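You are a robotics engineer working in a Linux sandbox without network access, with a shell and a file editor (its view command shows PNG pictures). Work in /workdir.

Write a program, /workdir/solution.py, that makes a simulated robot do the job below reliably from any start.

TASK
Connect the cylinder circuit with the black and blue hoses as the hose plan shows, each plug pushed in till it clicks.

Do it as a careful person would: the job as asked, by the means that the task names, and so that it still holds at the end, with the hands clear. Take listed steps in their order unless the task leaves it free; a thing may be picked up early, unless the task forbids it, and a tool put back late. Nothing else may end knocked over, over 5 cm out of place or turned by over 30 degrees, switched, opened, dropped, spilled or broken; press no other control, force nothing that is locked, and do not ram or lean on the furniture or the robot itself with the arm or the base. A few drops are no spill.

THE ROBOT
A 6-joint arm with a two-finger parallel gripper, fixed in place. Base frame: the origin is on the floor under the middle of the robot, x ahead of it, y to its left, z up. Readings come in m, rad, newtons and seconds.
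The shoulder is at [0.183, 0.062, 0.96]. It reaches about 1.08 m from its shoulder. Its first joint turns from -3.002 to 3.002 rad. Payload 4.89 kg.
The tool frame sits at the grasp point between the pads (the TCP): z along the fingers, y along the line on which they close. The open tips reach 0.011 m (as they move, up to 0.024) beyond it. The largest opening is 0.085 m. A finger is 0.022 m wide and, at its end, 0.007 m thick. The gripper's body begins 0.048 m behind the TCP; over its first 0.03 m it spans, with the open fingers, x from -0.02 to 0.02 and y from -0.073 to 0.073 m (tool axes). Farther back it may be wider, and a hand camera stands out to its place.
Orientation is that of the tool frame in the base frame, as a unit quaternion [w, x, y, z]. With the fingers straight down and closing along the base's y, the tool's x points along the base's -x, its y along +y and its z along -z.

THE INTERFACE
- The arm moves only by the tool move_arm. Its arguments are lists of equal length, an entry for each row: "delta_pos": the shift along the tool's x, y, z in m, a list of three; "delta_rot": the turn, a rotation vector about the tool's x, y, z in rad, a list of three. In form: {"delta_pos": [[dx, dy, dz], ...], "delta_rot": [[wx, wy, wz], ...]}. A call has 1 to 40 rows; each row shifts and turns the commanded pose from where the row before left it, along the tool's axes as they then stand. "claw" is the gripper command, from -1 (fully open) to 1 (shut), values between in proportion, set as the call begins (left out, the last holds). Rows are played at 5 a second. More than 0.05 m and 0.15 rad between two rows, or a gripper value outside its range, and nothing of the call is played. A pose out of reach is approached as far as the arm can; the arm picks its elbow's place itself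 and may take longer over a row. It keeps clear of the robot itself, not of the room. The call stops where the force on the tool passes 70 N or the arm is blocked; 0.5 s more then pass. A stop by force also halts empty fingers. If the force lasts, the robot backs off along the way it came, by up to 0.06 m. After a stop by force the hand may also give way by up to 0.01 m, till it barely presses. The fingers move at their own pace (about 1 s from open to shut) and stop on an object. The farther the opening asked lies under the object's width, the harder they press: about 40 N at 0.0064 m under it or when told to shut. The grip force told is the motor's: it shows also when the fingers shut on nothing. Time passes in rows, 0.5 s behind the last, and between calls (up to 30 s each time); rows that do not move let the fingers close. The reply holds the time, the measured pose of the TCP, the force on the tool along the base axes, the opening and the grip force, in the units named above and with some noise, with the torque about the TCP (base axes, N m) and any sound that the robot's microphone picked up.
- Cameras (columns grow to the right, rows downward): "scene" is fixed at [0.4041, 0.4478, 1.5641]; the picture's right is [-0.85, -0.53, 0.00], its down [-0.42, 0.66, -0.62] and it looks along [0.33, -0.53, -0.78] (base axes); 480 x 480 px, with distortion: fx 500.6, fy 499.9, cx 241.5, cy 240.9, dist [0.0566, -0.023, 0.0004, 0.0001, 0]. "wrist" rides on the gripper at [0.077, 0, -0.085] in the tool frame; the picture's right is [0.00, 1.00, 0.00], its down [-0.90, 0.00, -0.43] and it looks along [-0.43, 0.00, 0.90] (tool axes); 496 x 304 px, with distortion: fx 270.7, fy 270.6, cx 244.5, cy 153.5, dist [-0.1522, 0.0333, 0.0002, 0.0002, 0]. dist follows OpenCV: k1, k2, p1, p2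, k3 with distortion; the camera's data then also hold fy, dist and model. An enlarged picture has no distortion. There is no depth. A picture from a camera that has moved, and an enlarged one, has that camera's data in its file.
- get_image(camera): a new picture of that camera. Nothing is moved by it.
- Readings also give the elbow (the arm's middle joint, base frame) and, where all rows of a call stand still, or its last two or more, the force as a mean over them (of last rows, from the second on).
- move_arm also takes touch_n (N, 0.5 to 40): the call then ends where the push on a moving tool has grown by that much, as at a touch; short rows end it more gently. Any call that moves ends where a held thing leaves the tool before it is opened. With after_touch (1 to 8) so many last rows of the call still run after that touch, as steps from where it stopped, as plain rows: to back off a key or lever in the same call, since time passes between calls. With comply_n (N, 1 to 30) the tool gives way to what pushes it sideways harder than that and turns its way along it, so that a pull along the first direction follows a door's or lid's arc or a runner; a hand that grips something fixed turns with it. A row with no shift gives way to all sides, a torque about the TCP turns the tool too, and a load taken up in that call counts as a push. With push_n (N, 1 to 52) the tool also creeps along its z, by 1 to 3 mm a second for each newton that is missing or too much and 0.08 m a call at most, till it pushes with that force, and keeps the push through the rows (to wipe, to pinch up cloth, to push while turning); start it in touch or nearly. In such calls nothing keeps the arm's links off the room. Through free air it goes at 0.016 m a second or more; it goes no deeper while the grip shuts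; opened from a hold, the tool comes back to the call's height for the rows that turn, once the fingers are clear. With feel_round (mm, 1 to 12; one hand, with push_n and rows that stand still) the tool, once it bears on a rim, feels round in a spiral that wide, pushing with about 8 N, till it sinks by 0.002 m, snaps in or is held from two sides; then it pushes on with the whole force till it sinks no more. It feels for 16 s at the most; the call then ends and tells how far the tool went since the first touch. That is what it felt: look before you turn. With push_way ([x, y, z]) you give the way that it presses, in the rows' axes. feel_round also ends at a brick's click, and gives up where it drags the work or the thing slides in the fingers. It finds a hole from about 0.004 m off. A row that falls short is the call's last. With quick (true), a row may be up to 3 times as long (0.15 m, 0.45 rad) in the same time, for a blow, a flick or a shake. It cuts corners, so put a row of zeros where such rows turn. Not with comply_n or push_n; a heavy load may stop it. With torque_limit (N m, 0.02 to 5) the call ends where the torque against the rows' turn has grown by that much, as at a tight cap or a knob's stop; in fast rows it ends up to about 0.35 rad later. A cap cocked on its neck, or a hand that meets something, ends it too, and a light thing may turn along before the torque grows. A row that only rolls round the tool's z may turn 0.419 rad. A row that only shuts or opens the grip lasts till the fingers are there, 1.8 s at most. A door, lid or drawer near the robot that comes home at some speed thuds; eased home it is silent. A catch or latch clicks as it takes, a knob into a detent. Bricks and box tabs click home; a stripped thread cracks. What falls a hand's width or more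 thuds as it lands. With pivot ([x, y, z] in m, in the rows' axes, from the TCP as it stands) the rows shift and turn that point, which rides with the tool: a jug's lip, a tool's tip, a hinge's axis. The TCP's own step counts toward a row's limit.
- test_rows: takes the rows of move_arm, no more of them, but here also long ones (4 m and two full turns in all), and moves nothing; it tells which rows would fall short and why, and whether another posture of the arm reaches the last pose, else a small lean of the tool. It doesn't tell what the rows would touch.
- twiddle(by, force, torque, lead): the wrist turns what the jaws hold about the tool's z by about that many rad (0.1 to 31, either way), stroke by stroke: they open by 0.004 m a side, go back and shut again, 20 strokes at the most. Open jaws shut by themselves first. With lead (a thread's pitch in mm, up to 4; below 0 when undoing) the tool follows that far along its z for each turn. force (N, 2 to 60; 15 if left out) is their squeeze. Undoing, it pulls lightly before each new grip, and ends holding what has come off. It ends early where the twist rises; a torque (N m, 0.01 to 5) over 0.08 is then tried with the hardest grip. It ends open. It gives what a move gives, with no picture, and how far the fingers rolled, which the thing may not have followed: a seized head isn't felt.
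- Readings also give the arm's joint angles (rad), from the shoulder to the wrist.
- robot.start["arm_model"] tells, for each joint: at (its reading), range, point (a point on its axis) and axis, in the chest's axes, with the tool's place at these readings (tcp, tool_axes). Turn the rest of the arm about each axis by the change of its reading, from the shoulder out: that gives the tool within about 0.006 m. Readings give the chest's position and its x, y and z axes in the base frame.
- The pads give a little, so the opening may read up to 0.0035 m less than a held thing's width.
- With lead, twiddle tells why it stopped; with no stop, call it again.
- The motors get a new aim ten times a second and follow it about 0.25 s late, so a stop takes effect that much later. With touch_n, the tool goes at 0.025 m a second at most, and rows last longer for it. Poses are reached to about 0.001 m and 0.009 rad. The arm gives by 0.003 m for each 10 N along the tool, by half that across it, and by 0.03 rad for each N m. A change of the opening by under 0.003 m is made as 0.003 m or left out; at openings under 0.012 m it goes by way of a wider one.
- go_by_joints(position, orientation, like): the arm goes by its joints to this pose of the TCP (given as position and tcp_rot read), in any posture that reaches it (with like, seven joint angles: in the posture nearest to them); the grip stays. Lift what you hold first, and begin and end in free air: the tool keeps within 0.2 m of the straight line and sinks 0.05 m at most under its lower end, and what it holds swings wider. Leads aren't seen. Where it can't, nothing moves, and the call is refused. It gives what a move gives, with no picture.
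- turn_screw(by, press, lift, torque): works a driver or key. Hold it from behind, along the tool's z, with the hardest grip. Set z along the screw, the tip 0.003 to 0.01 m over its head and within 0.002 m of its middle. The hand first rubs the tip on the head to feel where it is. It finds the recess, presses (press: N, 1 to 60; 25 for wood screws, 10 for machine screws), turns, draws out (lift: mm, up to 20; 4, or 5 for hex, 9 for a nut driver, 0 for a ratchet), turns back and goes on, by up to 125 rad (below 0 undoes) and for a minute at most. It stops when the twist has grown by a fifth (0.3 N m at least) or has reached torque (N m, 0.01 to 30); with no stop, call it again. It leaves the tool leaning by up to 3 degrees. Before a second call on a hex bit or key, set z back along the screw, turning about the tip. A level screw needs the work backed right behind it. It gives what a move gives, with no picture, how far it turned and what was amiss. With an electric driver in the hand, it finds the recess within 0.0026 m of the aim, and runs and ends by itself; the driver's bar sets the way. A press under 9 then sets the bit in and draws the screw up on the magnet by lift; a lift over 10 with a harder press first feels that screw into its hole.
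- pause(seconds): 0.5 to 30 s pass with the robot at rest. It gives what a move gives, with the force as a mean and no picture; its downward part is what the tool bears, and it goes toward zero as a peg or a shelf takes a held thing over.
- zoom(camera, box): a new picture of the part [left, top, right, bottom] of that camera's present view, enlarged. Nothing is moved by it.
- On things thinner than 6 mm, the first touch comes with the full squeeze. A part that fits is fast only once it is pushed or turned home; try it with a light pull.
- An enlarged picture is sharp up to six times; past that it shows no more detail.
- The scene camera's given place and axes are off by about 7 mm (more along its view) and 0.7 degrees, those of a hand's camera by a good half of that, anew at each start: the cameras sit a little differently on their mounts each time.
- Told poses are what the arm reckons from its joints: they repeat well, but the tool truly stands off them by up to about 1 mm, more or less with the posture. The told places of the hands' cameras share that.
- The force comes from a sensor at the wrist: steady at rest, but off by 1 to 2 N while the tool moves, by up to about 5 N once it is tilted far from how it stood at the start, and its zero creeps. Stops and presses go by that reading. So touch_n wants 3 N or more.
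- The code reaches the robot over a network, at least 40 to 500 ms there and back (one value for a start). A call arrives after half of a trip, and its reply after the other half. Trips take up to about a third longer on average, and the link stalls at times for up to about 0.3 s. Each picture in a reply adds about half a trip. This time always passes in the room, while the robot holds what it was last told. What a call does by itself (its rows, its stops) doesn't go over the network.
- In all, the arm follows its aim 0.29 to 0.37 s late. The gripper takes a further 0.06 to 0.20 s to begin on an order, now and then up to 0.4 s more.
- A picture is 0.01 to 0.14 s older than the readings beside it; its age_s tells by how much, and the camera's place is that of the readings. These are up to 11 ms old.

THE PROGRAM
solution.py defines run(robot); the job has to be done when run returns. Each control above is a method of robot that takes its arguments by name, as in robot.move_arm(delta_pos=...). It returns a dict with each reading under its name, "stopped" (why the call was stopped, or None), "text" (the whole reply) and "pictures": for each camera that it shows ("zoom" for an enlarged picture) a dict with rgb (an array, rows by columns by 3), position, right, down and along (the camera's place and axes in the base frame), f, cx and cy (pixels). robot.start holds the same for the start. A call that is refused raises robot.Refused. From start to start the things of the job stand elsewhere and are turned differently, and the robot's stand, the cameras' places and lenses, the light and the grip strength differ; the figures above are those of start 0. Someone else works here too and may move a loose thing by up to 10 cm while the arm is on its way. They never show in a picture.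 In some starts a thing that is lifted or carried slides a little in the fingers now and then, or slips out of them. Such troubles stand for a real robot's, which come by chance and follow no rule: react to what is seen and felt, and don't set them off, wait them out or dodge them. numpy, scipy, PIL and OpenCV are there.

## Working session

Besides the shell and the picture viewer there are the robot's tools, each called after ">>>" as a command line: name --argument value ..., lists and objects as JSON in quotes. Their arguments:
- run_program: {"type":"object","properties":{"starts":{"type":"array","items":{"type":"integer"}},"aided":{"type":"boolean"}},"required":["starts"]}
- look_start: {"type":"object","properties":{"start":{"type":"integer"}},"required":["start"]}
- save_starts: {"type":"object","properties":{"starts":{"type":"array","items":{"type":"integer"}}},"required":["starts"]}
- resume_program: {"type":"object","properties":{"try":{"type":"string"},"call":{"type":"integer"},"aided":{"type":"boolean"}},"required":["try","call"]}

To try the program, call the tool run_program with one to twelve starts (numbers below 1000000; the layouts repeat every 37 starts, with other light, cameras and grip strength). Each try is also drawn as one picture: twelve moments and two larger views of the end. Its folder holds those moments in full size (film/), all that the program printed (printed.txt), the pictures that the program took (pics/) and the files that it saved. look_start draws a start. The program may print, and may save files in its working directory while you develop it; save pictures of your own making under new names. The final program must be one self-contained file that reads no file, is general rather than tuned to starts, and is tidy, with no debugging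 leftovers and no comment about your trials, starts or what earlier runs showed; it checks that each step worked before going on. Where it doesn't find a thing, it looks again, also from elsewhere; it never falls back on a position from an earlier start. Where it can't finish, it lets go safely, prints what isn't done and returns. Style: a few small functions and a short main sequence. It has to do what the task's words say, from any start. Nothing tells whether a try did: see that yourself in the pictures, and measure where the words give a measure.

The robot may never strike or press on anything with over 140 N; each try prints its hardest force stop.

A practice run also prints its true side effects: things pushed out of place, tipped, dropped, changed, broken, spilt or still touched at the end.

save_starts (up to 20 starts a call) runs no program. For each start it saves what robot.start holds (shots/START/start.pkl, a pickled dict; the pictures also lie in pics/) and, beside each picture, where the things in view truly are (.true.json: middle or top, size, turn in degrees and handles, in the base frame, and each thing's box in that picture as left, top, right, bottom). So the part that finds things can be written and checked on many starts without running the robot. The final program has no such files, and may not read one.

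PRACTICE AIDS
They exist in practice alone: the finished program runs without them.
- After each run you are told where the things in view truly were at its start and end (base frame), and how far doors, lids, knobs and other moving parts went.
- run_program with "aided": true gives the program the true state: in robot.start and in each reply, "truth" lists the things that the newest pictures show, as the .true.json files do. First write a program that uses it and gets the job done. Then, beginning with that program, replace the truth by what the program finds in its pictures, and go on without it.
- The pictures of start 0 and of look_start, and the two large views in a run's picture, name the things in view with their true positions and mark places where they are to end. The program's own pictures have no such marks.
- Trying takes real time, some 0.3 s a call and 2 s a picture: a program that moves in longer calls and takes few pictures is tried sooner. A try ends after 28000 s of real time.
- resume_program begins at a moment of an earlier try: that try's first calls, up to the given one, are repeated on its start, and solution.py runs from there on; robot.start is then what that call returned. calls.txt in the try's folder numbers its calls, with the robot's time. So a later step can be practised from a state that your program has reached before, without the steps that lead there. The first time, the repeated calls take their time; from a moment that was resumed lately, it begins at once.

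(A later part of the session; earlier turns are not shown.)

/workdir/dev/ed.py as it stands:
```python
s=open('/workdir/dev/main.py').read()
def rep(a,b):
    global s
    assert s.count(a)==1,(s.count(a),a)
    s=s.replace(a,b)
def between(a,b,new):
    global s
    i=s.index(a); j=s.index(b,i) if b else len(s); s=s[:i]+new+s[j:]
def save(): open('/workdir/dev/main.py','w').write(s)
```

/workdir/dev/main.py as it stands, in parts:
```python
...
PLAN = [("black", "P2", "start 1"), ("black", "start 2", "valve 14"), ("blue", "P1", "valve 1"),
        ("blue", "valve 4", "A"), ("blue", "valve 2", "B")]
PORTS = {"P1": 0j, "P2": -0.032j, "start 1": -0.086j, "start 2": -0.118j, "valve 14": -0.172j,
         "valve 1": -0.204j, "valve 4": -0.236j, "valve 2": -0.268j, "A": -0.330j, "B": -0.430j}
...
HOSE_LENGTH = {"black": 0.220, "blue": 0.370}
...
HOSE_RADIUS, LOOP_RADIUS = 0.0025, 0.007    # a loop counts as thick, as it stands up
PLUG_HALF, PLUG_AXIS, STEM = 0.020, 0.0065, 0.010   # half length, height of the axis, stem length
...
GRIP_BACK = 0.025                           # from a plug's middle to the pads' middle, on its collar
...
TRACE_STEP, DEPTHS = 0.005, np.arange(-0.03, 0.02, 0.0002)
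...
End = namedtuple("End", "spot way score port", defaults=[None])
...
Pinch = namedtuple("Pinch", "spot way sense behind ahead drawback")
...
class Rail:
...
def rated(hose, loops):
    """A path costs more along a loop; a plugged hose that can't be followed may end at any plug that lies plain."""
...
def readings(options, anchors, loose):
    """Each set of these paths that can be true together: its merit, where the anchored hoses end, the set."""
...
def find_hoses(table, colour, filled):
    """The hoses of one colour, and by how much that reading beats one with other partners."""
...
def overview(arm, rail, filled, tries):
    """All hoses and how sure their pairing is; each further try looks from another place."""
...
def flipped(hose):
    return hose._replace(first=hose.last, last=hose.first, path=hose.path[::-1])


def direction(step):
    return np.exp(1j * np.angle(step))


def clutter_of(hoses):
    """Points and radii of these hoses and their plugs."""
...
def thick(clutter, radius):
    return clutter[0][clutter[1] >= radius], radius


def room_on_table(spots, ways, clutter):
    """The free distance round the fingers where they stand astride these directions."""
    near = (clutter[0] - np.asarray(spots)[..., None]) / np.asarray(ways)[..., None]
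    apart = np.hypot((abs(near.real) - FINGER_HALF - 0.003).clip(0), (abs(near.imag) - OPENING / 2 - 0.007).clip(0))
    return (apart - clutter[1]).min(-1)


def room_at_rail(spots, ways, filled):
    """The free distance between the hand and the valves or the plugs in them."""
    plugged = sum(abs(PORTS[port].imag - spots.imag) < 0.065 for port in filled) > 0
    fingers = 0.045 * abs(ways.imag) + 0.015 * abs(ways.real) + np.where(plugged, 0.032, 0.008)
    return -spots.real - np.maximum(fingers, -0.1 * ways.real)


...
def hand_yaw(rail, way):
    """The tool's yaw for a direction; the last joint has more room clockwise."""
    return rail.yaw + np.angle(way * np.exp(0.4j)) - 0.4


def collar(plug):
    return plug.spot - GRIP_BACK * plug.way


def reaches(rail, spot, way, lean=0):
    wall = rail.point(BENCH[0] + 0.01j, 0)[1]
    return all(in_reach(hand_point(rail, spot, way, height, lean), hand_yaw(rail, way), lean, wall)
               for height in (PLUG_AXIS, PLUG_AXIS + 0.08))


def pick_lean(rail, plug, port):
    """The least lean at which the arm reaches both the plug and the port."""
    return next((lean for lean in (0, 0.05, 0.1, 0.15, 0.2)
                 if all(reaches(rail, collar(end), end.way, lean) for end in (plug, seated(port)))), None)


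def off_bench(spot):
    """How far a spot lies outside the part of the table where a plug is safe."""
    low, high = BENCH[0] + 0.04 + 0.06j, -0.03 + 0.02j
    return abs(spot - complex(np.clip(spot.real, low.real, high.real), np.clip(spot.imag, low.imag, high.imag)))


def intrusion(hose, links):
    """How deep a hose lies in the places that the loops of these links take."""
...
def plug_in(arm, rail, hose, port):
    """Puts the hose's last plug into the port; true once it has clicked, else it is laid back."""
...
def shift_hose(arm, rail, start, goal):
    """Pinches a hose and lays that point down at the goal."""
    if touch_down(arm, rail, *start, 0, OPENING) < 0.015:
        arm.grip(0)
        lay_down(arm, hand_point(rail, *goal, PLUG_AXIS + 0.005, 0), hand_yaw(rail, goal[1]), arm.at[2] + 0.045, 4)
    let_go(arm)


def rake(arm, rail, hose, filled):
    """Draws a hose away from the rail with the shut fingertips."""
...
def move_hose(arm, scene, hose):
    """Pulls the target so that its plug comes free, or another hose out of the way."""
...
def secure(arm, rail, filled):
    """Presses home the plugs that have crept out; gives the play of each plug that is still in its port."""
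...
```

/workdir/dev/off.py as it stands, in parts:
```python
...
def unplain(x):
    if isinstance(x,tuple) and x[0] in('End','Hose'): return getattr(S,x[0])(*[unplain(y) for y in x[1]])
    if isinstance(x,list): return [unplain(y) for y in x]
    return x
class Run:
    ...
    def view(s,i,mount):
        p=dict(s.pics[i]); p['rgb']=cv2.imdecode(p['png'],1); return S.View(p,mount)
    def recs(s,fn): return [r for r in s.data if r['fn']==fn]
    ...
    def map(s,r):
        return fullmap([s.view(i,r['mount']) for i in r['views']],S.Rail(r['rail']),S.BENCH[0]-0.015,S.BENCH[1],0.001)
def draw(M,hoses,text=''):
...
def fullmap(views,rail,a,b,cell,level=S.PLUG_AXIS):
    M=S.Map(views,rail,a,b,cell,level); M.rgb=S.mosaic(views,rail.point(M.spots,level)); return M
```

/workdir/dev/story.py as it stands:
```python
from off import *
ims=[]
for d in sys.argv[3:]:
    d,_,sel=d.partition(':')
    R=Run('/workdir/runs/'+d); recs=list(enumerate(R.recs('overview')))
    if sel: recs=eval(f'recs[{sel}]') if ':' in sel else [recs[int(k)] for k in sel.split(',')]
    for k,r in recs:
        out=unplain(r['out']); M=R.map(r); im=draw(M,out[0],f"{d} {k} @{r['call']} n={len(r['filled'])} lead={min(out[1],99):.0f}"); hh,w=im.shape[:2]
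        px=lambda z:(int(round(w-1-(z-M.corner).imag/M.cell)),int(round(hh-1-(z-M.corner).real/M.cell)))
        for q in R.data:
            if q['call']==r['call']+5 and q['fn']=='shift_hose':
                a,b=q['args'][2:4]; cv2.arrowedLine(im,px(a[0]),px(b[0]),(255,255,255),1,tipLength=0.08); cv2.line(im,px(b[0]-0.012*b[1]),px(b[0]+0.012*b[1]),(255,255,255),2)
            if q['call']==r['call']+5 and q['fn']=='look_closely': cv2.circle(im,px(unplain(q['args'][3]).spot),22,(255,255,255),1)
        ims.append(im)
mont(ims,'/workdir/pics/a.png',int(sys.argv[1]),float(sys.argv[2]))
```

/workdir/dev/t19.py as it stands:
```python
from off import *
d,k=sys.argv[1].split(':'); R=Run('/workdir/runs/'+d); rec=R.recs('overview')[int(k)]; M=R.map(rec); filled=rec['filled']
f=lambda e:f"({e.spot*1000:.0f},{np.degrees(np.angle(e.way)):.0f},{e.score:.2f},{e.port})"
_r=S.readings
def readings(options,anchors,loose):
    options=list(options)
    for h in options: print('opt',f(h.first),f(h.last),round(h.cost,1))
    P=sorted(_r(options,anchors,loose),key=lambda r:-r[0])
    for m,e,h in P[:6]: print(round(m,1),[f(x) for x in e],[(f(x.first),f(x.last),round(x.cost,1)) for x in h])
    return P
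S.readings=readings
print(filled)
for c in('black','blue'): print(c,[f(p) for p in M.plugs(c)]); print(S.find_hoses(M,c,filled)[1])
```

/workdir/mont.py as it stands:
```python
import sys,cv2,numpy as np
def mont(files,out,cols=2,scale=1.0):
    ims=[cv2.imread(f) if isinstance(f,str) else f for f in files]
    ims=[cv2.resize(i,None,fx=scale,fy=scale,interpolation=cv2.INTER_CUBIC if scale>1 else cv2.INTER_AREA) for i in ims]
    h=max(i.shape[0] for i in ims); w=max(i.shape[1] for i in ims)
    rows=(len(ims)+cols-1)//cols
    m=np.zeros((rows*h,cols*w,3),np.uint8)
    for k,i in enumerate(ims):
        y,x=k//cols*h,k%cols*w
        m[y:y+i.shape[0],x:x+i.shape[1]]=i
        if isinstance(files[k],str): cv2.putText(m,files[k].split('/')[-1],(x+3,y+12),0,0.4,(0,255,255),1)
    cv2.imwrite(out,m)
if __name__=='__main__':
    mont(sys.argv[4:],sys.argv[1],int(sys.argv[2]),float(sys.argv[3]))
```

```bash
cd /workdir/dev; python3 brief.py 019_start3 019_start6 019_start7 019_start8
```

```text
== 019_start3 Rail(0.8199+0.1087j,0.7376,-0.0037)
0 @11 [P2] MOVE target notfree gap 0.0148 rise 0.0029
2 @57 lead=27.8 [start 1] MOVE target notfree gap 0.0028 rise 0.0029
3 @72 lead=27.9 start 1 c3.0 L1.63 pick ok 24(1,0) g33
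6 @166 [P1] MOVE other clear gap 0.0148 rise 0.0029
8 @212 lead=5.51 [valve 1] MOVE target notfree gap 0.0148 rise 0.0029
9 @227 lead=13.1 [valve 1] MOVE other notfree gap 0.0148 rise 0.0029
10 @242 lead=10.2 [valve 1] MOVE target notfree [STOP carry:  in row 7: the force on the tool ch] gap 0.0148 rise 0.0063
12 @288 [valve 4] MOVE target clear gap 0.0148 rise 0.0028
13 @303 [valve 4] MOVE target clear gap 0.0148 rise 0.0027
14 @318 [valve 4] MOVE target clear gap 0.0148 rise 0.0028
15 @333 [valve 4] MOVE other clear gap 0.0148 rise 0.0028
16 @348 [valve 4] MOVE target clear gap 0.0148 rise 0.0027
17 @363 [valve 4] MOVE target clear gap 0.0148 rise 0.0029
19 @409 lead=4.56
20 @414 lead=3.99
21 @419 lead=3.53
22 @424 lead=4.09
23 @429 lead=4.94
24 @434 lead=4.27
25 @439 lead=4.29
26 @444 lead=3.07
27 @449 lead=5.10
28 @454 lead=3.52
29 @459 lead=2.73
30 @464 lead=3.92
31 @469 lead=4.33
32 @474 lead=4.31
33 @479 lead=4.90
34 @484 lead=4.03
35 @489 PLAY {0.6,-0.0,-0.0,0.6,0.8,0.4,-0.0}
35 @495 lead=3.36
36 @500 lead=4.44
37 @505 lead=3.79
38 @510 lead=4.02
39 @515 lead=4.44
40 @520 lead=4.22
41 @525 lead=3.91
42 @530 lead=4.78
43 @535 lead=4.65
44 @540 lead=4.28
45 @545 lead=2.67
46 @550 lead=4.08
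47 @555 lead=4.65
48 @560 lead=3.69
49 @565 lead=4.50
50 @570 lead=4.05
51 @575 PLAY {0.6,0.2,-0.0,0.6,0.6,0.4,-0.0}
51 @581 lead=4.20
52 @586 lead=3.57
53 @591 lead=4.37
54 @596 lead=4.71
55 @601 lead=4.56
56 @606 lead=3.33
57 @611 lead=4.75
58 @616 lead=3.38
59 @621 lead=4.63
60 @626 lead=4.12
61 @631 lead=2.99
62 @636 lead=3.97
63 @641 lead=4.29
64 @646 lead=4.79
65 @651 lead=3.99
66 @656 lead=3.73
67 @661 PLAY {0.6,-0.0,-0.0,0.6,0.8,0.4,-0.0}
67 @667 lead=3.65
68 @672 lead=4.05
69 @677 lead=4.34
70 @682 lead=4.06
71 @687 lead=4.38
72 @692 lead=4.77
73 @697 lead=4.61
74 @702 lead=3.45
75 @707 lead=4.98
76 @712 lead=3.86
77 @717 lead=3.31
78 @722 lead=3.95
79 @727 lead=4.22
80 @732 lead=4.59
81 @737 lead=4.26
82 @742 lead=4.19
83 @747 PLAY {0.6,-0.0,-0.2,0.8,0.6,0.4,-0.0}
   clean: 6 t=1467.0
== 019_start6 Rail(0.9189+0.1101j,0.7405,0.0009)
0 @11 Hose(black,End(-15.4-251.9j,-76deg,1.90,None),End(-65.2+4.3j,97deg,2.13,None),1.3) P2 c0.0009 L1.73 pick ok 17(-2,2) g28
1 @42 lead=28.3 Hose(black,End(-10.0-32.0j,0deg,2.00,P2),End(-42.0-218.2j,-56deg,2.04,None),2.8) start 1 c0.0009 L1.68 pick ok 19(-2,1) g31
2 @73 [start 2] MOVE other clear gap 0.0031 rise 0.0001
3 @88 Hose(black,End(-192.2-322.1j,-101deg,1.94,None),End(-132.8-67.5j,76deg,2.06,None),1.4) start 2 c0.0009 L1.60 pick ok 18(-2,2) g30
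4 @119 lead=28.7 Hose(black,End(-10.0-118.0j,0deg,2.00,start 2),End(-179.6-283.2j,-115deg,1.94,None),2.0) valve 14 c0.0009 L1.65 pick ok 18(-1,1) g30
5 @150 Hose(blue,End(-227.5-399.0j,-92deg,2.00,None),End(-198.5+13.0j,86deg,2.04,None),2.6) P1 c0.0009 L1.98 pick ok 18(-2,2) g28
6 @181 lead=18.9 [valve 1] MOVE target notfree gap 0.0149 rise 0.0001
7 @196 lead=26.2 [valve 1] MOVE other notfree gap 0.0149 rise 0.0003
8 @211 lead=28.8 [valve 1] MOVE target notfree gap 0.0149 rise 0.0039
9 @226 lead=27.8 Hose(blue,End(-10.0+0.0j,0deg,2.00,P1),End(-98.2-314.2j,-78deg,2.02,None),3.2) valve 1 c0.0009 L2.10 pick ok 18(-1,0) g32
10 @257 Hose(blue,End(-171.5-525.0j,-92deg,2.06,None),End(-232.2-133.0j,130deg,2.00,None),2.2) valve 4 c0.0009 L1.94 pick ok 19(-1,1) g31
11 @288 lead=28.2 Hose(blue,End(-10.0-236.0j,0deg,2.00,valve 4),End(-173.4-547.1j,-98deg,2.05,None),3.0) A c0.0009 L2.09 pick ok 18(-1,2) g30
12 @319 Hose(blue,End(-277.0-484.0j,-90deg,2.15,None),End(-282.0-71.0j,90deg,2.10,None),2.0) valve 2 c0.0009 L2.03 pick ok 19(-0,2) g29
13 @350 lead=28.0 Hose(blue,End(-10.0-268.0j,0deg,2.00,valve 2),End(-276.3-490.2j,-87deg,2.05,None),3.1) B c0.0009 L2.04 pick ok 18(1,0) g30
14 @380 PLAY {-0.6,-0.0,-0.6,0.8,-0.2,0.4,-0.4,-0.0,-0.2,1.0}
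   clean: 0 t=732.7
== 019_start7 Rail(0.8692+0.0591j,0.7381,-0.0020)
0 @11 [P2] MOVE other clear gap 0.0147 rise 0.0014
1 @26 [P2] MOVE target notfree RAKE
3 @69 lead=3.85 [start 1] MOVE target notfree gap 0.0024 rise 0.0013
4 @84 lead=11.2 [start 1] MOVE other notfree gap 0.0147 rise 0.0015
5 @99 lead=27.2 [start 1] MOVE target notfree gap 0.0029 rise 0.0013
7 @145 [start 2] MOVE target notfree gap 0.0147 rise 0.0015
9 @192 lead=28.5 [valve 14] MOVE target notfree gap 0.0144 rise 0.0052
10 @207 lead=28.4 valve 14 c2.5 L1.60 pick ok 20(2,2) g36
17 @427 PLAY {0.6,0.8,-0.2,0.2,0.6,0.2,-0.0,-0.4,-0.0,0.2}
   clean: 9 t=868.9
== 019_start8 Rail(0.9185+0.0600j,0.7390,-0.0005)
0 @11 [P2] MOVE other clear gap 0.0147 rise 0.0010
1 @26 [P2] MOVE target notfree gap 0.0 rise 0.0135
2 @37 [P2] MOVE other notfree gap 0.0147 rise 0.0011
3 @52 [P2] MOVE target notfree gap 0.0029 rise 0.0008
6 @130 [start 2] MOVE other clear gap 0.0032 rise 0.0007
7 @145 start 2 c1.3 L1.59 pick ok 18(-1,1) g28
9 @209 [P1] MOVE other clear gap 0.0147 rise 0.0047
11 @256 lead=24.6 [valve 1] MOVE target notfree gap 0.0147 rise 0.0010
12 @271 lead=22.6 [valve 1] MOVE other notfree gap 0.0147 rise 0.0008
13 @286 lead=20.0 [valve 1] MOVE target notfree gap 0.0147 rise 0.0046
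14 @301 lead=6.52 [valve 1] MOVE other notfree gap 0.0147 rise 0.0011
15 @316 lead=8.25 [valve 1] MOVE target notfree gap 0.0147 rise 0.0046
17 @363 [valve 4] MOVE other clear gap 0.0029 rise 0.0009
22 @504 PLAY {-0.0,-0.2,0.4,-0.0,-0.0,-0.0,0.4,-0.0,-0.2,0.2}
   clean: 9 t=1146.0
```

```bash
cd /workdir/dev; sed -i "s/m=re.search(r',(\[\\\\d.\]+)\\\\) (.\*)\$',l)/m=re.search(r',([\\\\d.]+)\\\\) ([\\\\w ]*)\$',l)/" brief.py; grep -n "plug_in" -A1 brief.py; python3 story.py 3 0.85 019_start3:11:20
```

```text
23:            if fn[-1]=='plug_in':
24-                m=re.search(r',([\d.]+)\) ([\w ]*)$',l); line+=f' {m[2]} c{m[1]}'
```

View /workdir/pics/a.png

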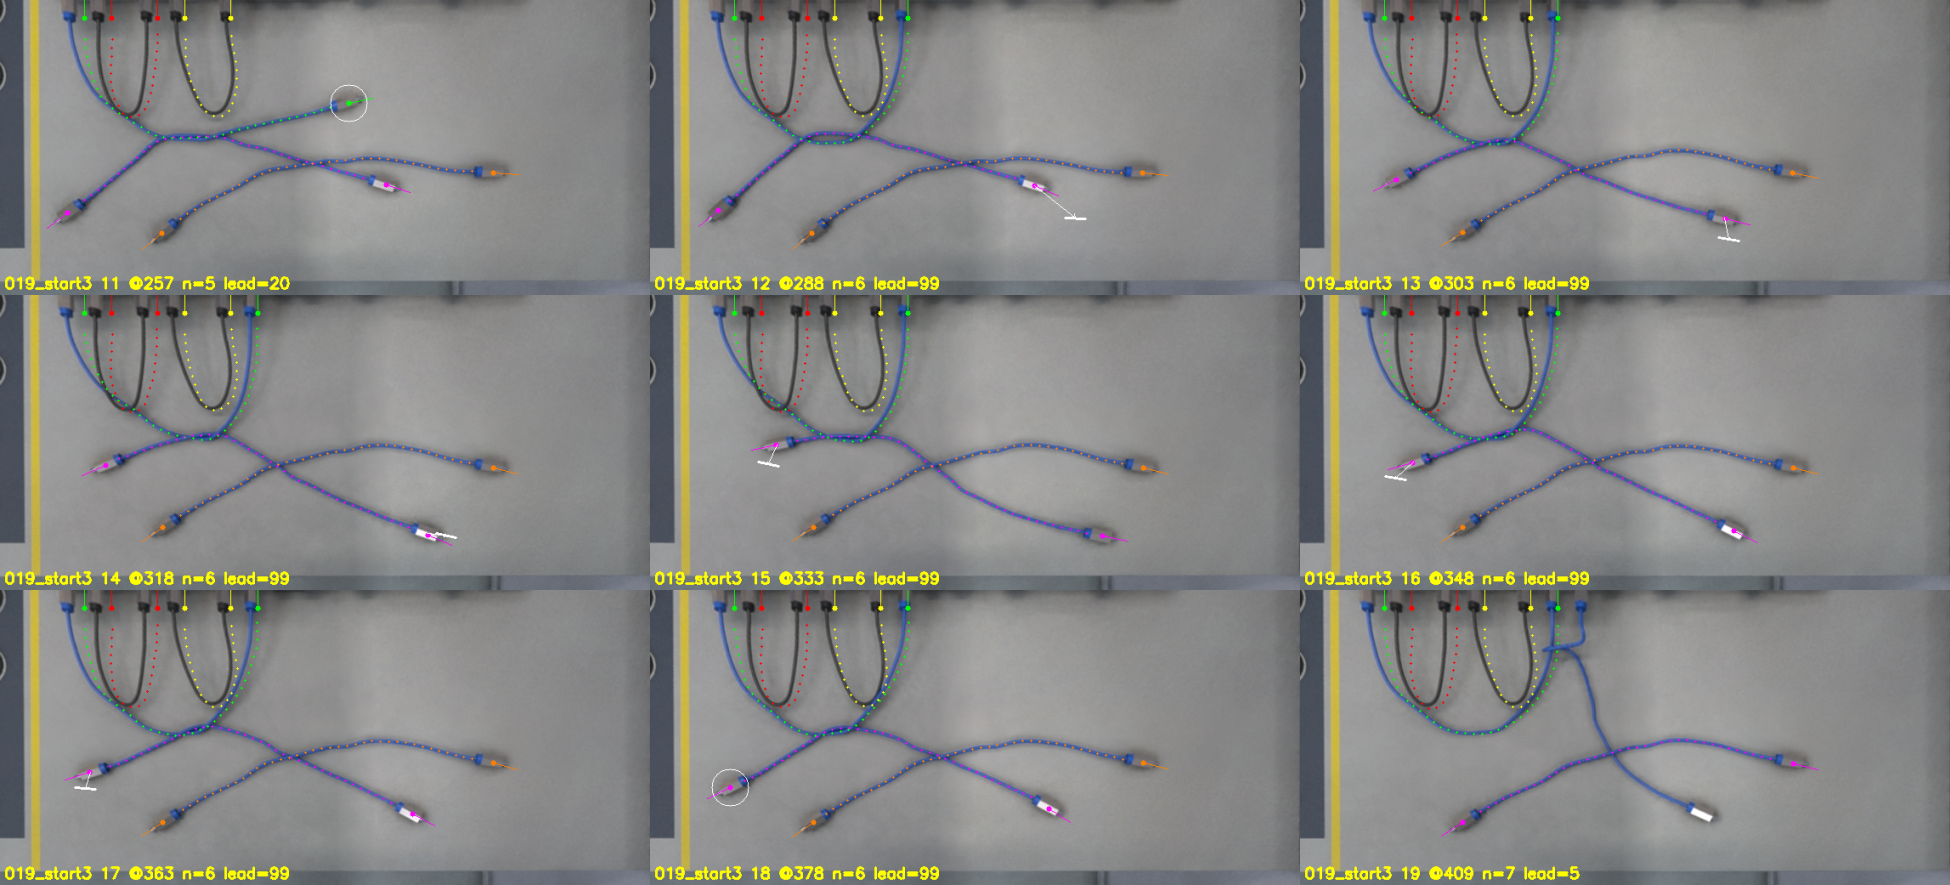

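```bash
cd /workdir/dev; python3 story.py 3 0.85 019_start3:5:11; python3 t19.py 019_start3:19 | tail -18 | cut -c1-330
```

```text
opt (-39-203j,8,1.49,None) (14+25j,10,0.00,None) 21.8
opt (-10-236j,0,2.00,valve 4) (-262-92j,123,2.03,None) 20
opt (-10-236j,0,2.00,valve 4) (-253-374j,-120,1.81,None) 20
opt (-46-181j,68,1.57,None) (-193-481j,-104,2.02,None) 14.9
opt (-10-236j,0,2.00,valve 4) (-193-481j,-104,2.02,None) 12.9
opt (-40-208j,32,1.60,None) (-206-515j,-114,0.00,None) 12.8
opt (-46-181j,68,1.57,None) (-200-499j,-106,0.00,None) 10.8
opt (-253-374j,-120,1.81,None) (-161-129j,134,0.00,None) 10.3
opt (-262-92j,123,2.03,None) (-193-481j,-104,2.02,None) 1.7
opt (-193-481j,-104,2.02,None) (-260-94j,120,0.00,None) 1.6
opt (-262-92j,123,2.03,None) (-193-478j,-104,0.00,None) 1.3
29.5 ['(-10-236j,0,2.00,valve 4)'] [('(-262-92j,123,2.03,None)', '(-193-481j,-104,2.02,None)', np.float64(1.7))]
24.9 ['(-253-374j,-120,1.81,None)'] [('(-10-236j,0,2.00,valve 4)', '(-253-374j,-120,1.81,None)', 20), ('(-262-92j,123,2.03,None)', '(-193-481j,-104,2.02,None)', np.float64(1.7))]
24.8 ['(-262-92j,123,2.03,None)'] [('(-10-236j,0,2.00,valve 4)', '(-262-92j,123,2.03,None)', 20), ('(-46-181j,68,1.57,None)', '(-193-481j,-104,2.02,None)', np.float64(14.9))]
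21.9 ['(-10-236j,0,2.00,valve 4)'] [('(-262-92j,123,2.03,None)', '(-193-478j,-104,0.00,None)', np.float64(1.3))]
21.5 ['(-10-236j,0,2.00,valve 4)'] [('(-193-481j,-104,2.02,None)', '(-260-94j,120,0.00,None)', np.float64(1.6))]
21.1 ['(-262-92j,123,2.03,None)'] [('(-10-236j,0,2.00,valve 4)', '(-262-92j,123,2.03,None)', 20), ('(-253-374j,-120,1.81,None)', '(-161-129j,134,0.00,None)', np.float64(10.3))]
4.561032104492188
```

View /workdir/pics/a.png

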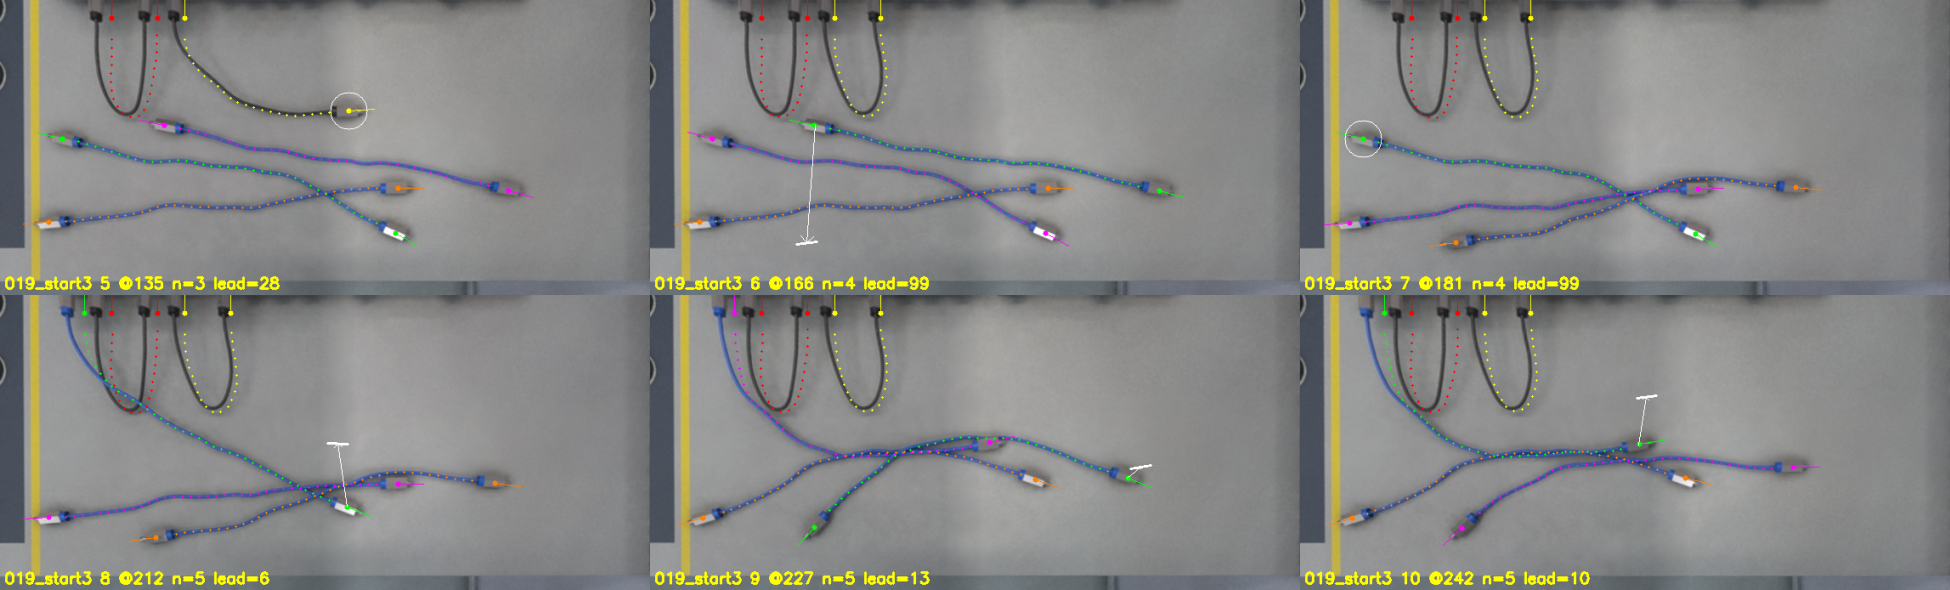

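```bash
cd /workdir/dev; python3 story.py 3 0.8 019_start6:5:10 019_start8:9:16
```

```text
(no output)
```

View /workdir/pics/a.png

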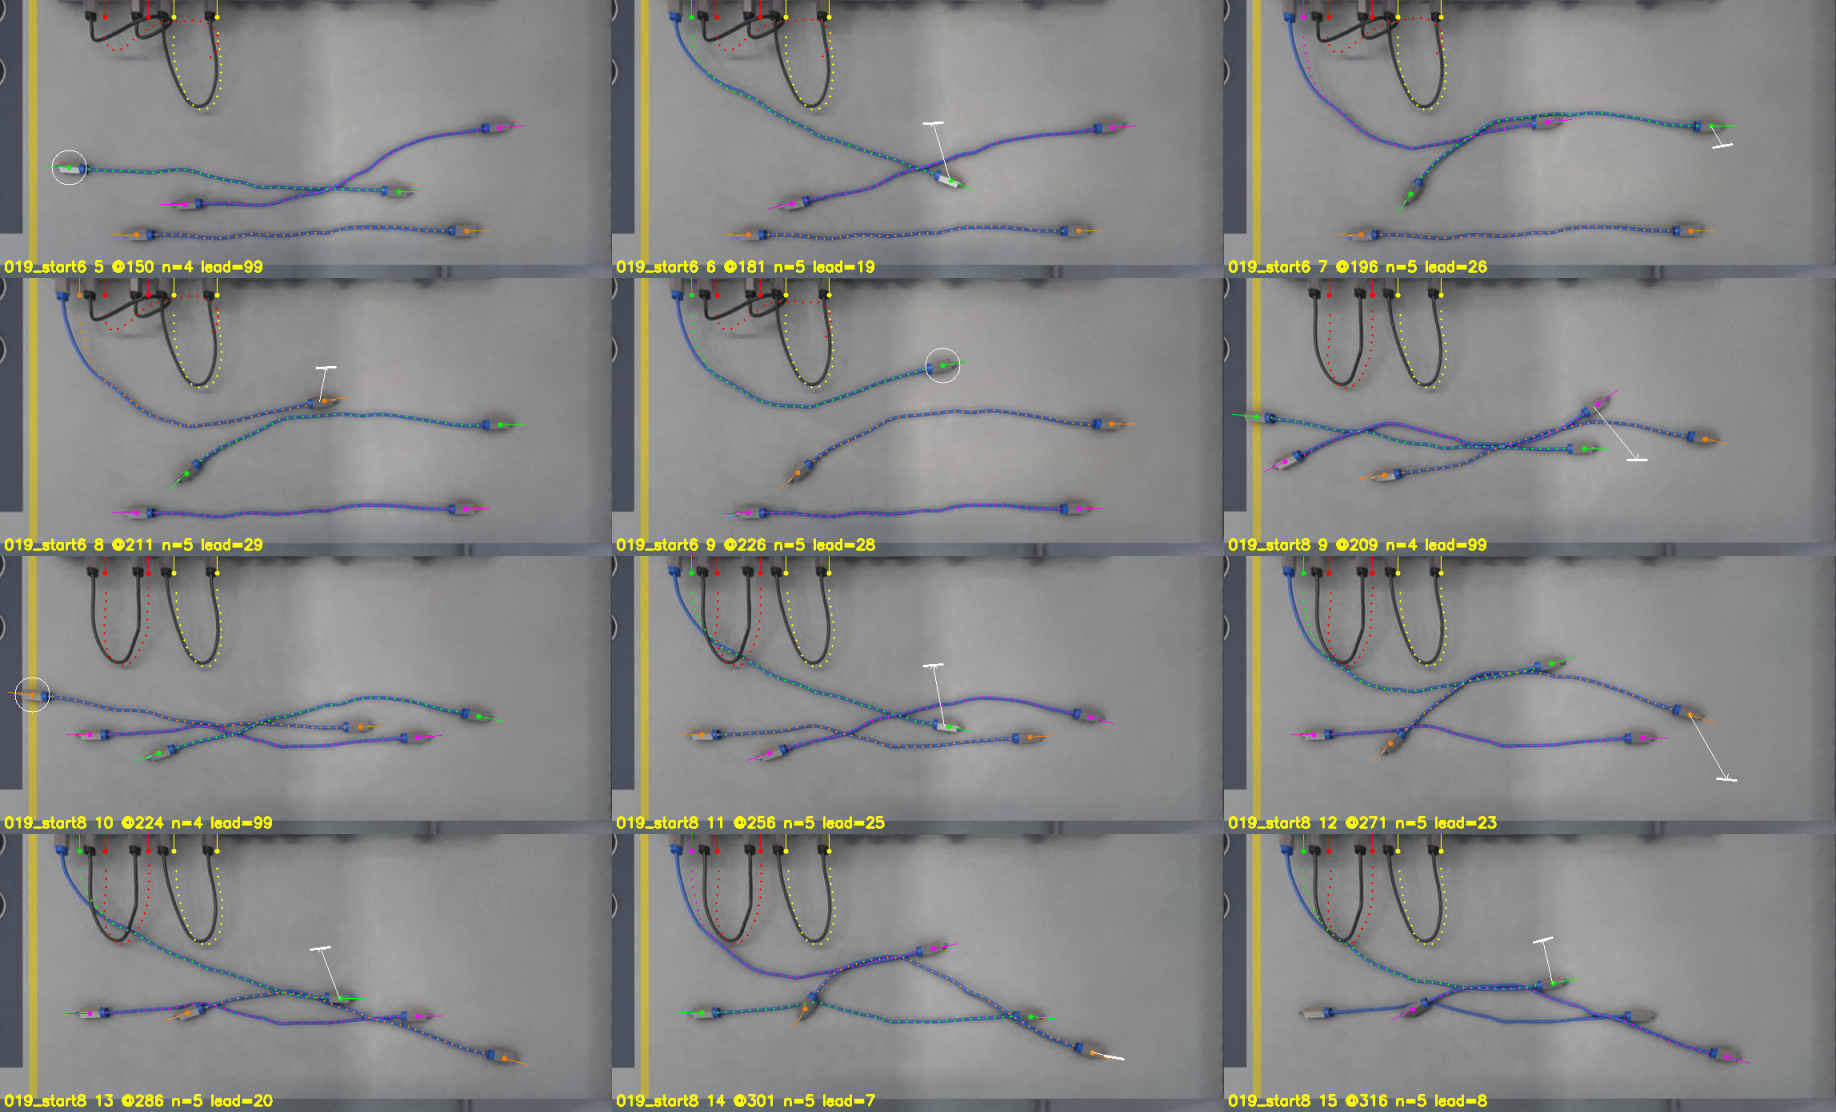

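```bash
cd /workdir/dev; cp main.py main_v3.py; cat > /tmp/p.py <<'E'
import sys; sys.path.insert(0,'/workdir/dev')
import ed
ed.rep('Pinch = namedtuple("Pinch", "spot way sense behind ahead drawback")','Pinch = namedtuple("Pinch", "index spot way sense drawback")')
ed.between('def rated(','def readings(','''def rated(hose, loops):
    """A path costs more along a loop; a plugged hose that can't be followed may end at any plug that lies plain."""
    cost = hose.cost + sum(overlap(hose, loop) for loop in loops)
    plain = hose.last.score > 1.6 and all(abs(loop.path - hose.last.spot).min() > 0.035 for loop in loops)
    if hose.first.port and plain and cost > 20 and abs(hose.last.spot - hose.first.spot) < HOSE_LENGTH[hose.colour]:
        return hose._replace(cost=20, path=np.linspace(hose.path[0], collar(hose.last), len(hose.path)))
    return hose._replace(cost=min(cost, 22) if hose.first.port and not hose.last.score else cost)


''')
ed.rep('''def collar(plug):
    return plug.spot - GRIP_BACK * plug.way


''','')
ed.rep('''def overlap(hose, other):''','''def collar(plug):
    return plug.spot - GRIP_BACK * plug.way


def overlap(hose, other):''')
ed.between('def random_pull(','# ---------------------------------------------------------------- handling','''def outline(hose):
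    """Points along a hose from the middle of one plug to that of the other."""
    body = np.array([-0.016, -0.011, -0.006, -0.001])
    return np.r_[hose.first.spot + hose.first.way * body[::-1], hose.path, hose.last.spot + hose.last.way * body]


def contacts(hose, other, reach=0.008):
    return abs(outline(hose)[:, None] - outline(other)) < reach


def tangle(hose, other, reach=0.008):
    """Zero if two hoses lie apart, else the more the farther one of them must slide to come clear."""
    near = contacts(hose, other, reach)
    if not near.any() or (hose.first.port and other.first.port):
        return 0
    slides = [np.flatnonzero(near.any(axis)[::sense]).max() for axis in (0, 1) for sense in (1, -1)]
    return 0.03 + 0.001 * min(slides)


def trail(goal, line, touched):
    """A stretch of hose with its start pulled to the goal; None if that would push it.

    It may lie under another hose, so it is taken to run on through the first place that it touches.
    """
    if len(line) < SHORT_STRETCH:
        return np.full(len(line), goal)
    route = np.r_[goal, line[np.argmax(np.r_[touched[:-1], True]):]]
    if all(abs(route[[1, -1]] - goal) > 0.97 * abs(route[[1, -1]] - line[0])):
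        runs = np.r_[0, np.cumsum(abs(np.diff(route)))]
        return np.interp(np.linspace(0, min(runs[-1], TRACE_STEP * (len(line) - 1)), len(line)), runs, route)


def random_pull(hose, index, touched, side, dice):
    """A new spot and direction for a point of the outline and how the hose would then lie, or None."""
    line, plugged = outline(hose), hose.first.port
    swing = side * dice.uniform(-0.1, 1.4)
    bend = swing * dice.uniform(1.2, 2.2)
    if plugged:
        spot = hose.path[0] - 0.93 * TRACE_STEP * (index - 4) * np.sinc(bend / 2 / np.pi) * np.exp(1j * swing)
    else:
        spot = line[index] + dice.uniform(0.02, 0.32) * np.exp(2j * np.pi * dice.random())
    parts = np.arange(index, -1, -1)[:5 if plugged else None], np.arange(index, len(line))
    trails = [trail(spot, line[part], touched[part]) for part in parts]
    if off_bench(spot) > 0.01 or any(stretch is None for stretch in trails):
        return None
    way = -np.exp(1j * bend) if plugged else direction(trails[1][:2].mean() - trails[0][:2].mean())
    back, ahead = (stretch + (len(stretch) < SHORT_STRETCH) * sense * way * TRACE_STEP * np.arange(len(stretch))
                   for stretch, sense in zip(trails, (-1, 1)))
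    line = np.r_[back[:0:-1], ahead]
    first, last = (End(line[end], direction(line[end] - line[inner]), 0) for end, inner in ((0, 1), (-1, -2)))
    return spot, way, hose._replace(first=hose.first if plugged else first, last=last, path=line[4:-4])


class Scene:
    """The hoses as last seen; the target is the hose whose last plug is to go into the next port."""

    def __init__(self, rail, filled, hoses, dice):
        self.rail, self.filled, self.hoses, self.dice = rail, filled, hoses, dice
        self.closed = [link for link in PLAN if set(link[1:]) <= filled]
        self.link = max((link for link in PLAN if link not in self.closed), key=lambda link: len(filled & set(link)))
        self.port = next(port for port in self.link[1:] if port not in filled)
        self.partner = next((port for port in self.link[1:] if port in filled), None)
        self.side = 0 if not self.partner else 1 if self.partner == self.link[1] else -1
        options = [flipped(hose) if not self.partner and hose.first.spot.imag > hose.last.spot.imag else hose
                   for hose in hoses
                   if hose.colour == self.link[0] and hose.first.port == self.partner and not hose.last.port]
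        self.target = max(options, key=self.handiness, default=None)

    def others(self, hose):
        return [other for other in self.hoses if {*other[1:3]} != {*hose[1:3]}]

    def plug_room(self, plug, clutter):
        """The free distance round the hand at this plug; below zero if it cannot be taken there."""
        if pick_lean(self.rail, plug, self.port) is None or self.side * np.angle(plug.way) > 1:
            return -0.05
        crossed = abs(plug.spot + plug.way * np.linspace(-0.015, 0.005, 5)[:, None] - clutter[0]).min() - 0.006
        return min(room_on_table(collar(plug), plug.way, clutter), room_at_rail(collar(plug), plug.way, self.filled),
                   crossed)

    def lies_free(self, hose):
        return hose.last.score > 0 and self.plug_room(hose.last, clutter_of(self.others(hose))) > 0

    def tangles(self, hose):
        return sum(tangle(hose, other) for other in self.others(hose))

    def handiness(self, hose):
        return 0.1 * self.lies_free(hose) - 2 * self.tangles(hose) + 2 * hose.path.real.mean() + hose.path.imag.mean()

    def mislaid(self, hose, is_target):
        """How far a loose hose lies among the loops or where the next loop is to lie."""
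        return 0 if hose.first.port else intrusion(hose, self.closed + ([] if is_target else [self.link]))

    def is_clear(self):
        """Whether the next link can be begun without catching up another hose."""
        mislaid = [self.mislaid(hose, False) for hose in self.others(self.target)] + [self.mislaid(self.target, True)]
        return not self.tangles(self.target) and max(mislaid) < 0.012

    def in_the_way(self):
        """The loose hoses that touch the target, crowd its plug or are mislaid."""
        return [hose for hose in self.others(self.target) if not hose.first.port and (
            tangle(hose, self.target) or abs(outline(hose) - collar(self.target.last)).min() < 0.03
            or self.mislaid(hose, False) > 0.012)]

    def trouble(self, target, others):
        """How far the hoses are from lying apart, on the bench and clear of the loops, with the target's plug free."""
        room = self.plug_room(target.last, clutter_of(others))
        total = (0.03 * (room < 0.003) - min(room, 0.02) + sum(tangle(target, other, 0.013) for other in others)
                 + 0.4 * sum(tangle(*pair, 0.013) for pair in combinations(others, 2))
                 + 0.03 * max(abs(hand_yaw(self.rail, target.last.way) + 0.2) - 2.1, 0))
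        for hose in [target] + others:
            total += self.mislaid(hose, hose is target) + 2 * sum(off_bench(end.spot) for end in hose[1:3] if not end.port)
        return total + sum(0.15 * intrusion(hose, [link for link in PLAN if link[0] == hose.colour])
                           for hose in others if not hose.first.port)

    def pinches(self, hose, clutter):
        """Points of a hose and its plugs that the hand can come to, each with a drawback."""
        line = outline(hose)
        ways = direction(ndi.gaussian_filter1d(line, 1.5, order=1, mode="nearest"))
        runs = TRACE_STEP * np.arange(len(line))
        for index, (spot, way, behind, ahead) in enumerate(zip(line, ways, runs, runs[::-1])):
            on_plug = (behind < 0.008 and hose.first.score) or (ahead < 0.008 and hose.last.score)
            sense = -1 if way.real < -0.4 else 1
            if ((on_plug or min(behind, ahead) > 0.035) and (behind > 0.1 or not hose.first.port) and spot.imag < 0.065
                    and room_on_table(spot, way, thick(clutter, LOOP_RADIUS)) > -0.004
                    and room_at_rail(spot, sense * way, self.filled) > 0 and reaches(self.rail, spot, sense * way)):
                blocked = room_on_table(spot, way, thick(clutter, PLUG_AXIS) if on_plug else clutter) < 0.001
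                drawback = 0.2 * blocked + 0.015 * (room_on_table(spot, way, clutter) < 0) + 0.01 * (not on_plug)
                yield Pinch(index, spot, way, sense, drawback + 0.1 * min(behind, ahead, 0.15))

    def pulls(self, hose):
        """Random ways to pinch a hose and pull it: the drawback, the start, the goal, how the hose would lie."""
        clutter, touching = clutter_of(self.others(hose)), [o for o in self.others(hose) if contacts(hose, o).any()]
        touched = sum((contacts(hose, other).any(1) for other in touching), np.zeros(len(outline(hose)))) > 0
        pinches, hurdles = list(self.pinches(hose, clutter)), clutter_of(touching)[0]
        odds = np.exp([-pinch.drawback / 0.015 for pinch in pinches])
        for pinch in (pinches[i] for i in self.dice.choice(len(odds), 2500, p=odds / odds.sum())) if pinches else ():
            pull = random_pull(hose, pinch.index, touched, self.side, self.dice)
            if pull:
                start, goal = (pinch.spot, pinch.sense * pinch.way), (pull[0], pinch.sense * pull[1])
                turn = abs(hand_yaw(self.rail, goal[1]) - hand_yaw(self.rail, start[1]))
                if turn < 2.4 and room_at_rail(*goal, self.filled) > 0 and reaches(self.rail, *goal):
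                    hooks = abs(np.linspace(start[0], goal[0], 40)[:, None] - hurdles).min() < 0.005
                    yield (pinch.drawback + 0.04 * hooks + 0.05 * abs(goal[0] - start[0]) + 0.005 * turn
                           - min(room_on_table(*goal, clutter), 0.005), start, goal, pull[2])

    def best_pull(self, hoses, chance):
        """Which of these hoses to pull, from where to where, and how it would lie; the hose alone if it can't be pinched."""
        others, options = self.others(self.target), []
        for hose in hoses:
            plans = [(drawback + self.trouble(laid if hose is self.target else self.target,
                                              [laid if other is hose else other for other in others]), start, goal, laid)
                     for drawback, start, goal, laid in self.pulls(hose)]
            cost, *plan = min(plans, key=lambda plan: plan[0], default=[self.trouble(self.target, others) - 0.02])
            options.append((cost + self.dice.uniform(0, chance), hose, plan))
        return min(options, key=lambda option: option[0])[1:]


''')
ed.rep('TRACE_STEP, DEPTHS = 0.005, np.arange(-0.03, 0.02, 0.0002)','TRACE_STEP, DEPTHS = 0.005, np.arange(-0.03, 0.02, 0.0002)\nSHORT_STRETCH = 14                          # so many steps of hose stick out straight from the fingers')
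ed.between('def move_hose(','def secure(','''def move_hose(arm, scene, hoses, tries):
    """Pulls whichever of these hoses helps most; the more tries have failed, the more chance decides."""
    hose, plan = scene.best_pull(hoses, 0.008 * tries)
    if plan:
        shift_hose(arm, scene.rail, *plan[:2])
    else:
        rake(arm, scene.rail, hose, scene.filled)


def connect(arm, rail, filled, dice):
    """Fills port after port, till all are filled, a plug pops out or nothing has gone in for a while."""
    tries = misses = 0
    arm.heard_pop = False
    while len(filled) < len(PORTS) and tries < 18 and not arm.heard_pop:
        hoses, lead = overview(arm, rail, filled, tries)
        scene, tries = Scene(rail, filled, hoses, dice), tries + 1
        if not scene.target:
            continue
        if misses == 2:
            move_hose(arm, scene, [scene.target], tries)
            misses = 0
        elif not (scene.lies_free(scene.target) and lead > 4 and (scene.partner or tries > 8 or scene.is_clear())):
            move_hose(arm, scene, [scene.target] + scene.in_the_way(), tries)
        elif plug_in(arm, rail, scene.target, scene.port):
            filled.add(scene.port)
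            tries = misses = 0
        else:
            misses += 1


''')
ed.save()
E
python3 /tmp/p.py
cat > plan_test.py <<'E'
from off import *
import time
ims=[]
for d in sys.argv[3:]:
  d,_,sel=d.partition(':'); R=Run('/workdir/runs/'+d)
  for k in sel.split(','):
    rec=R.recs('overview')[int(k)]
    rail=S.Rail(rec['rail']); M=R.map(rec); t=time.time()
    F=[S.find_hoses(M,c,rec['filled']) for c in('black','blue')]; H=F[0][0]+F[1][0]; t1=time.time()
    sc=S.Scene(rail,rec['filled'],H,np.random.default_rng(0)); clear=sc.target and (sc.partner or sc.is_clear()); free=sc.target and sc.lies_free(sc.target)
    im=draw(M,H,f'{d[4:]} {k} {sc.port} free={bool(free)} clear={bool(clear)} lead={min(F[0][1],F[1][1],99):.0f}'); hh,ww=im.shape[:2]
    px=lambda z:(int(round(ww-1-(z-M.corner).imag/M.cell)),int(round(hh-1-(z-M.corner).real/M.cell)))
    if sc.target: cv2.circle(im,px(sc.target.last.spot),22,(255,255,255),1)
    if sc.target and not (free and clear):
        h,sh=sc.best_pull([sc.target]+sc.in_the_way(),0); c=(255,255,255)
        if sh:
            cv2.arrowedLine(im,px(sh[0][0]),px(sh[1][0]),c,2,tipLength=0.08)
            for z in S.outline(sh[2]): cv2.circle(im,px(z),1,c,-1)
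        else: cv2.putText(im,'RAKE',px(h.path[10]),0,0.8,c,2)
    print(round(t1-t,1),round(time.time()-t1,1),end=' | ')
    ims.append(im)
mont(ims,'/workdir/pics/a.png',int(sys.argv[1]),float(sys.argv[2]))
E
python3 plan_test.py 3 0.8 019_start3:0,6,7,8,12,19 019_start6:5,6 019_start8:0,9,10 019_start7:0
```

```text
3.0 0.5 | 2.8 1.3 | 2.8 1.9 | 3.1 4.5 | 2.9 1.4 | 3.1 0.0 | 2.5 1.3 | 2.7 3.6 | 3.1 3.6 | 2.9 2.2 | 2.9 2.2 | 3.0 1.9 | 
```

View /workdir/pics/a.png

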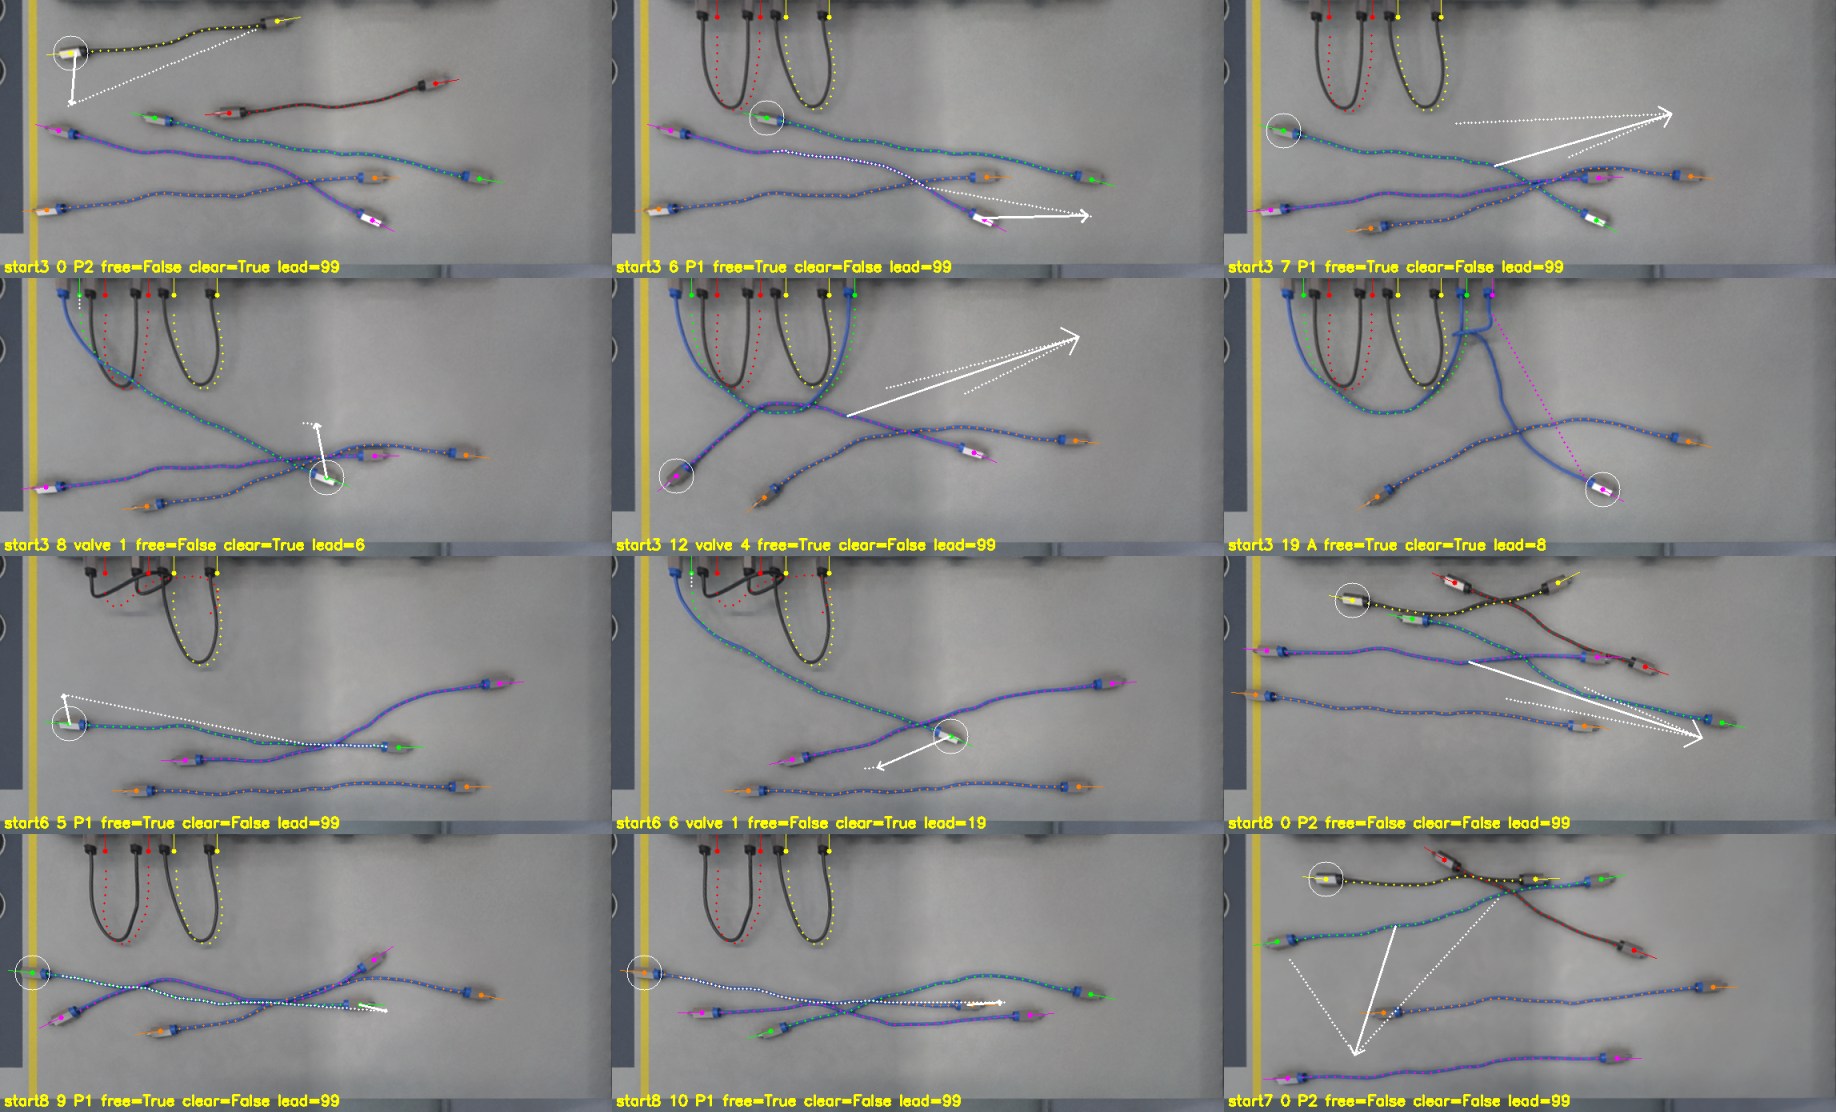

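```bash
cd /workdir/dev; cat > t20.py <<'E'
from off import *
from itertools import combinations
ims=[]
for d,k in [('019_start3',5),('019_start3',7),('019_start6',5),('019_start8',0),('019_start8',10),('019_start7',0)]:
    R=Run('/workdir/runs/'+d); rec=R.recs('overview')[k]; rail=S.Rail(rec['rail']); H=unplain(rec['out'])[0]
    V=[R.view(i,rec['mount']) for i in rec['views']]
    for a,b in combinations(H,2):
        D=abs(a.path[:,None]-b.path)
        if D.min()<0.004 and a.colour==b.colour and not a.first.port:
            z=a.path[D.min(1).argmin()]; M=fullmap(V,rail,z-0.02-0.04j,z+0.02+0.04j,0.0002,0.005)
            ims.append(np.ascontiguousarray(np.rot90((M.rgb*170).clip(0,255).astype(np.uint8))[:,::-1,::-1]))
print(V[0].rgb.shape,V[0].focal)
mont(ims[:12],'/workdir/pics/a.png',4,1)
E
python3 t20.py
```

```text
(305, 496, 3) 494.6
```

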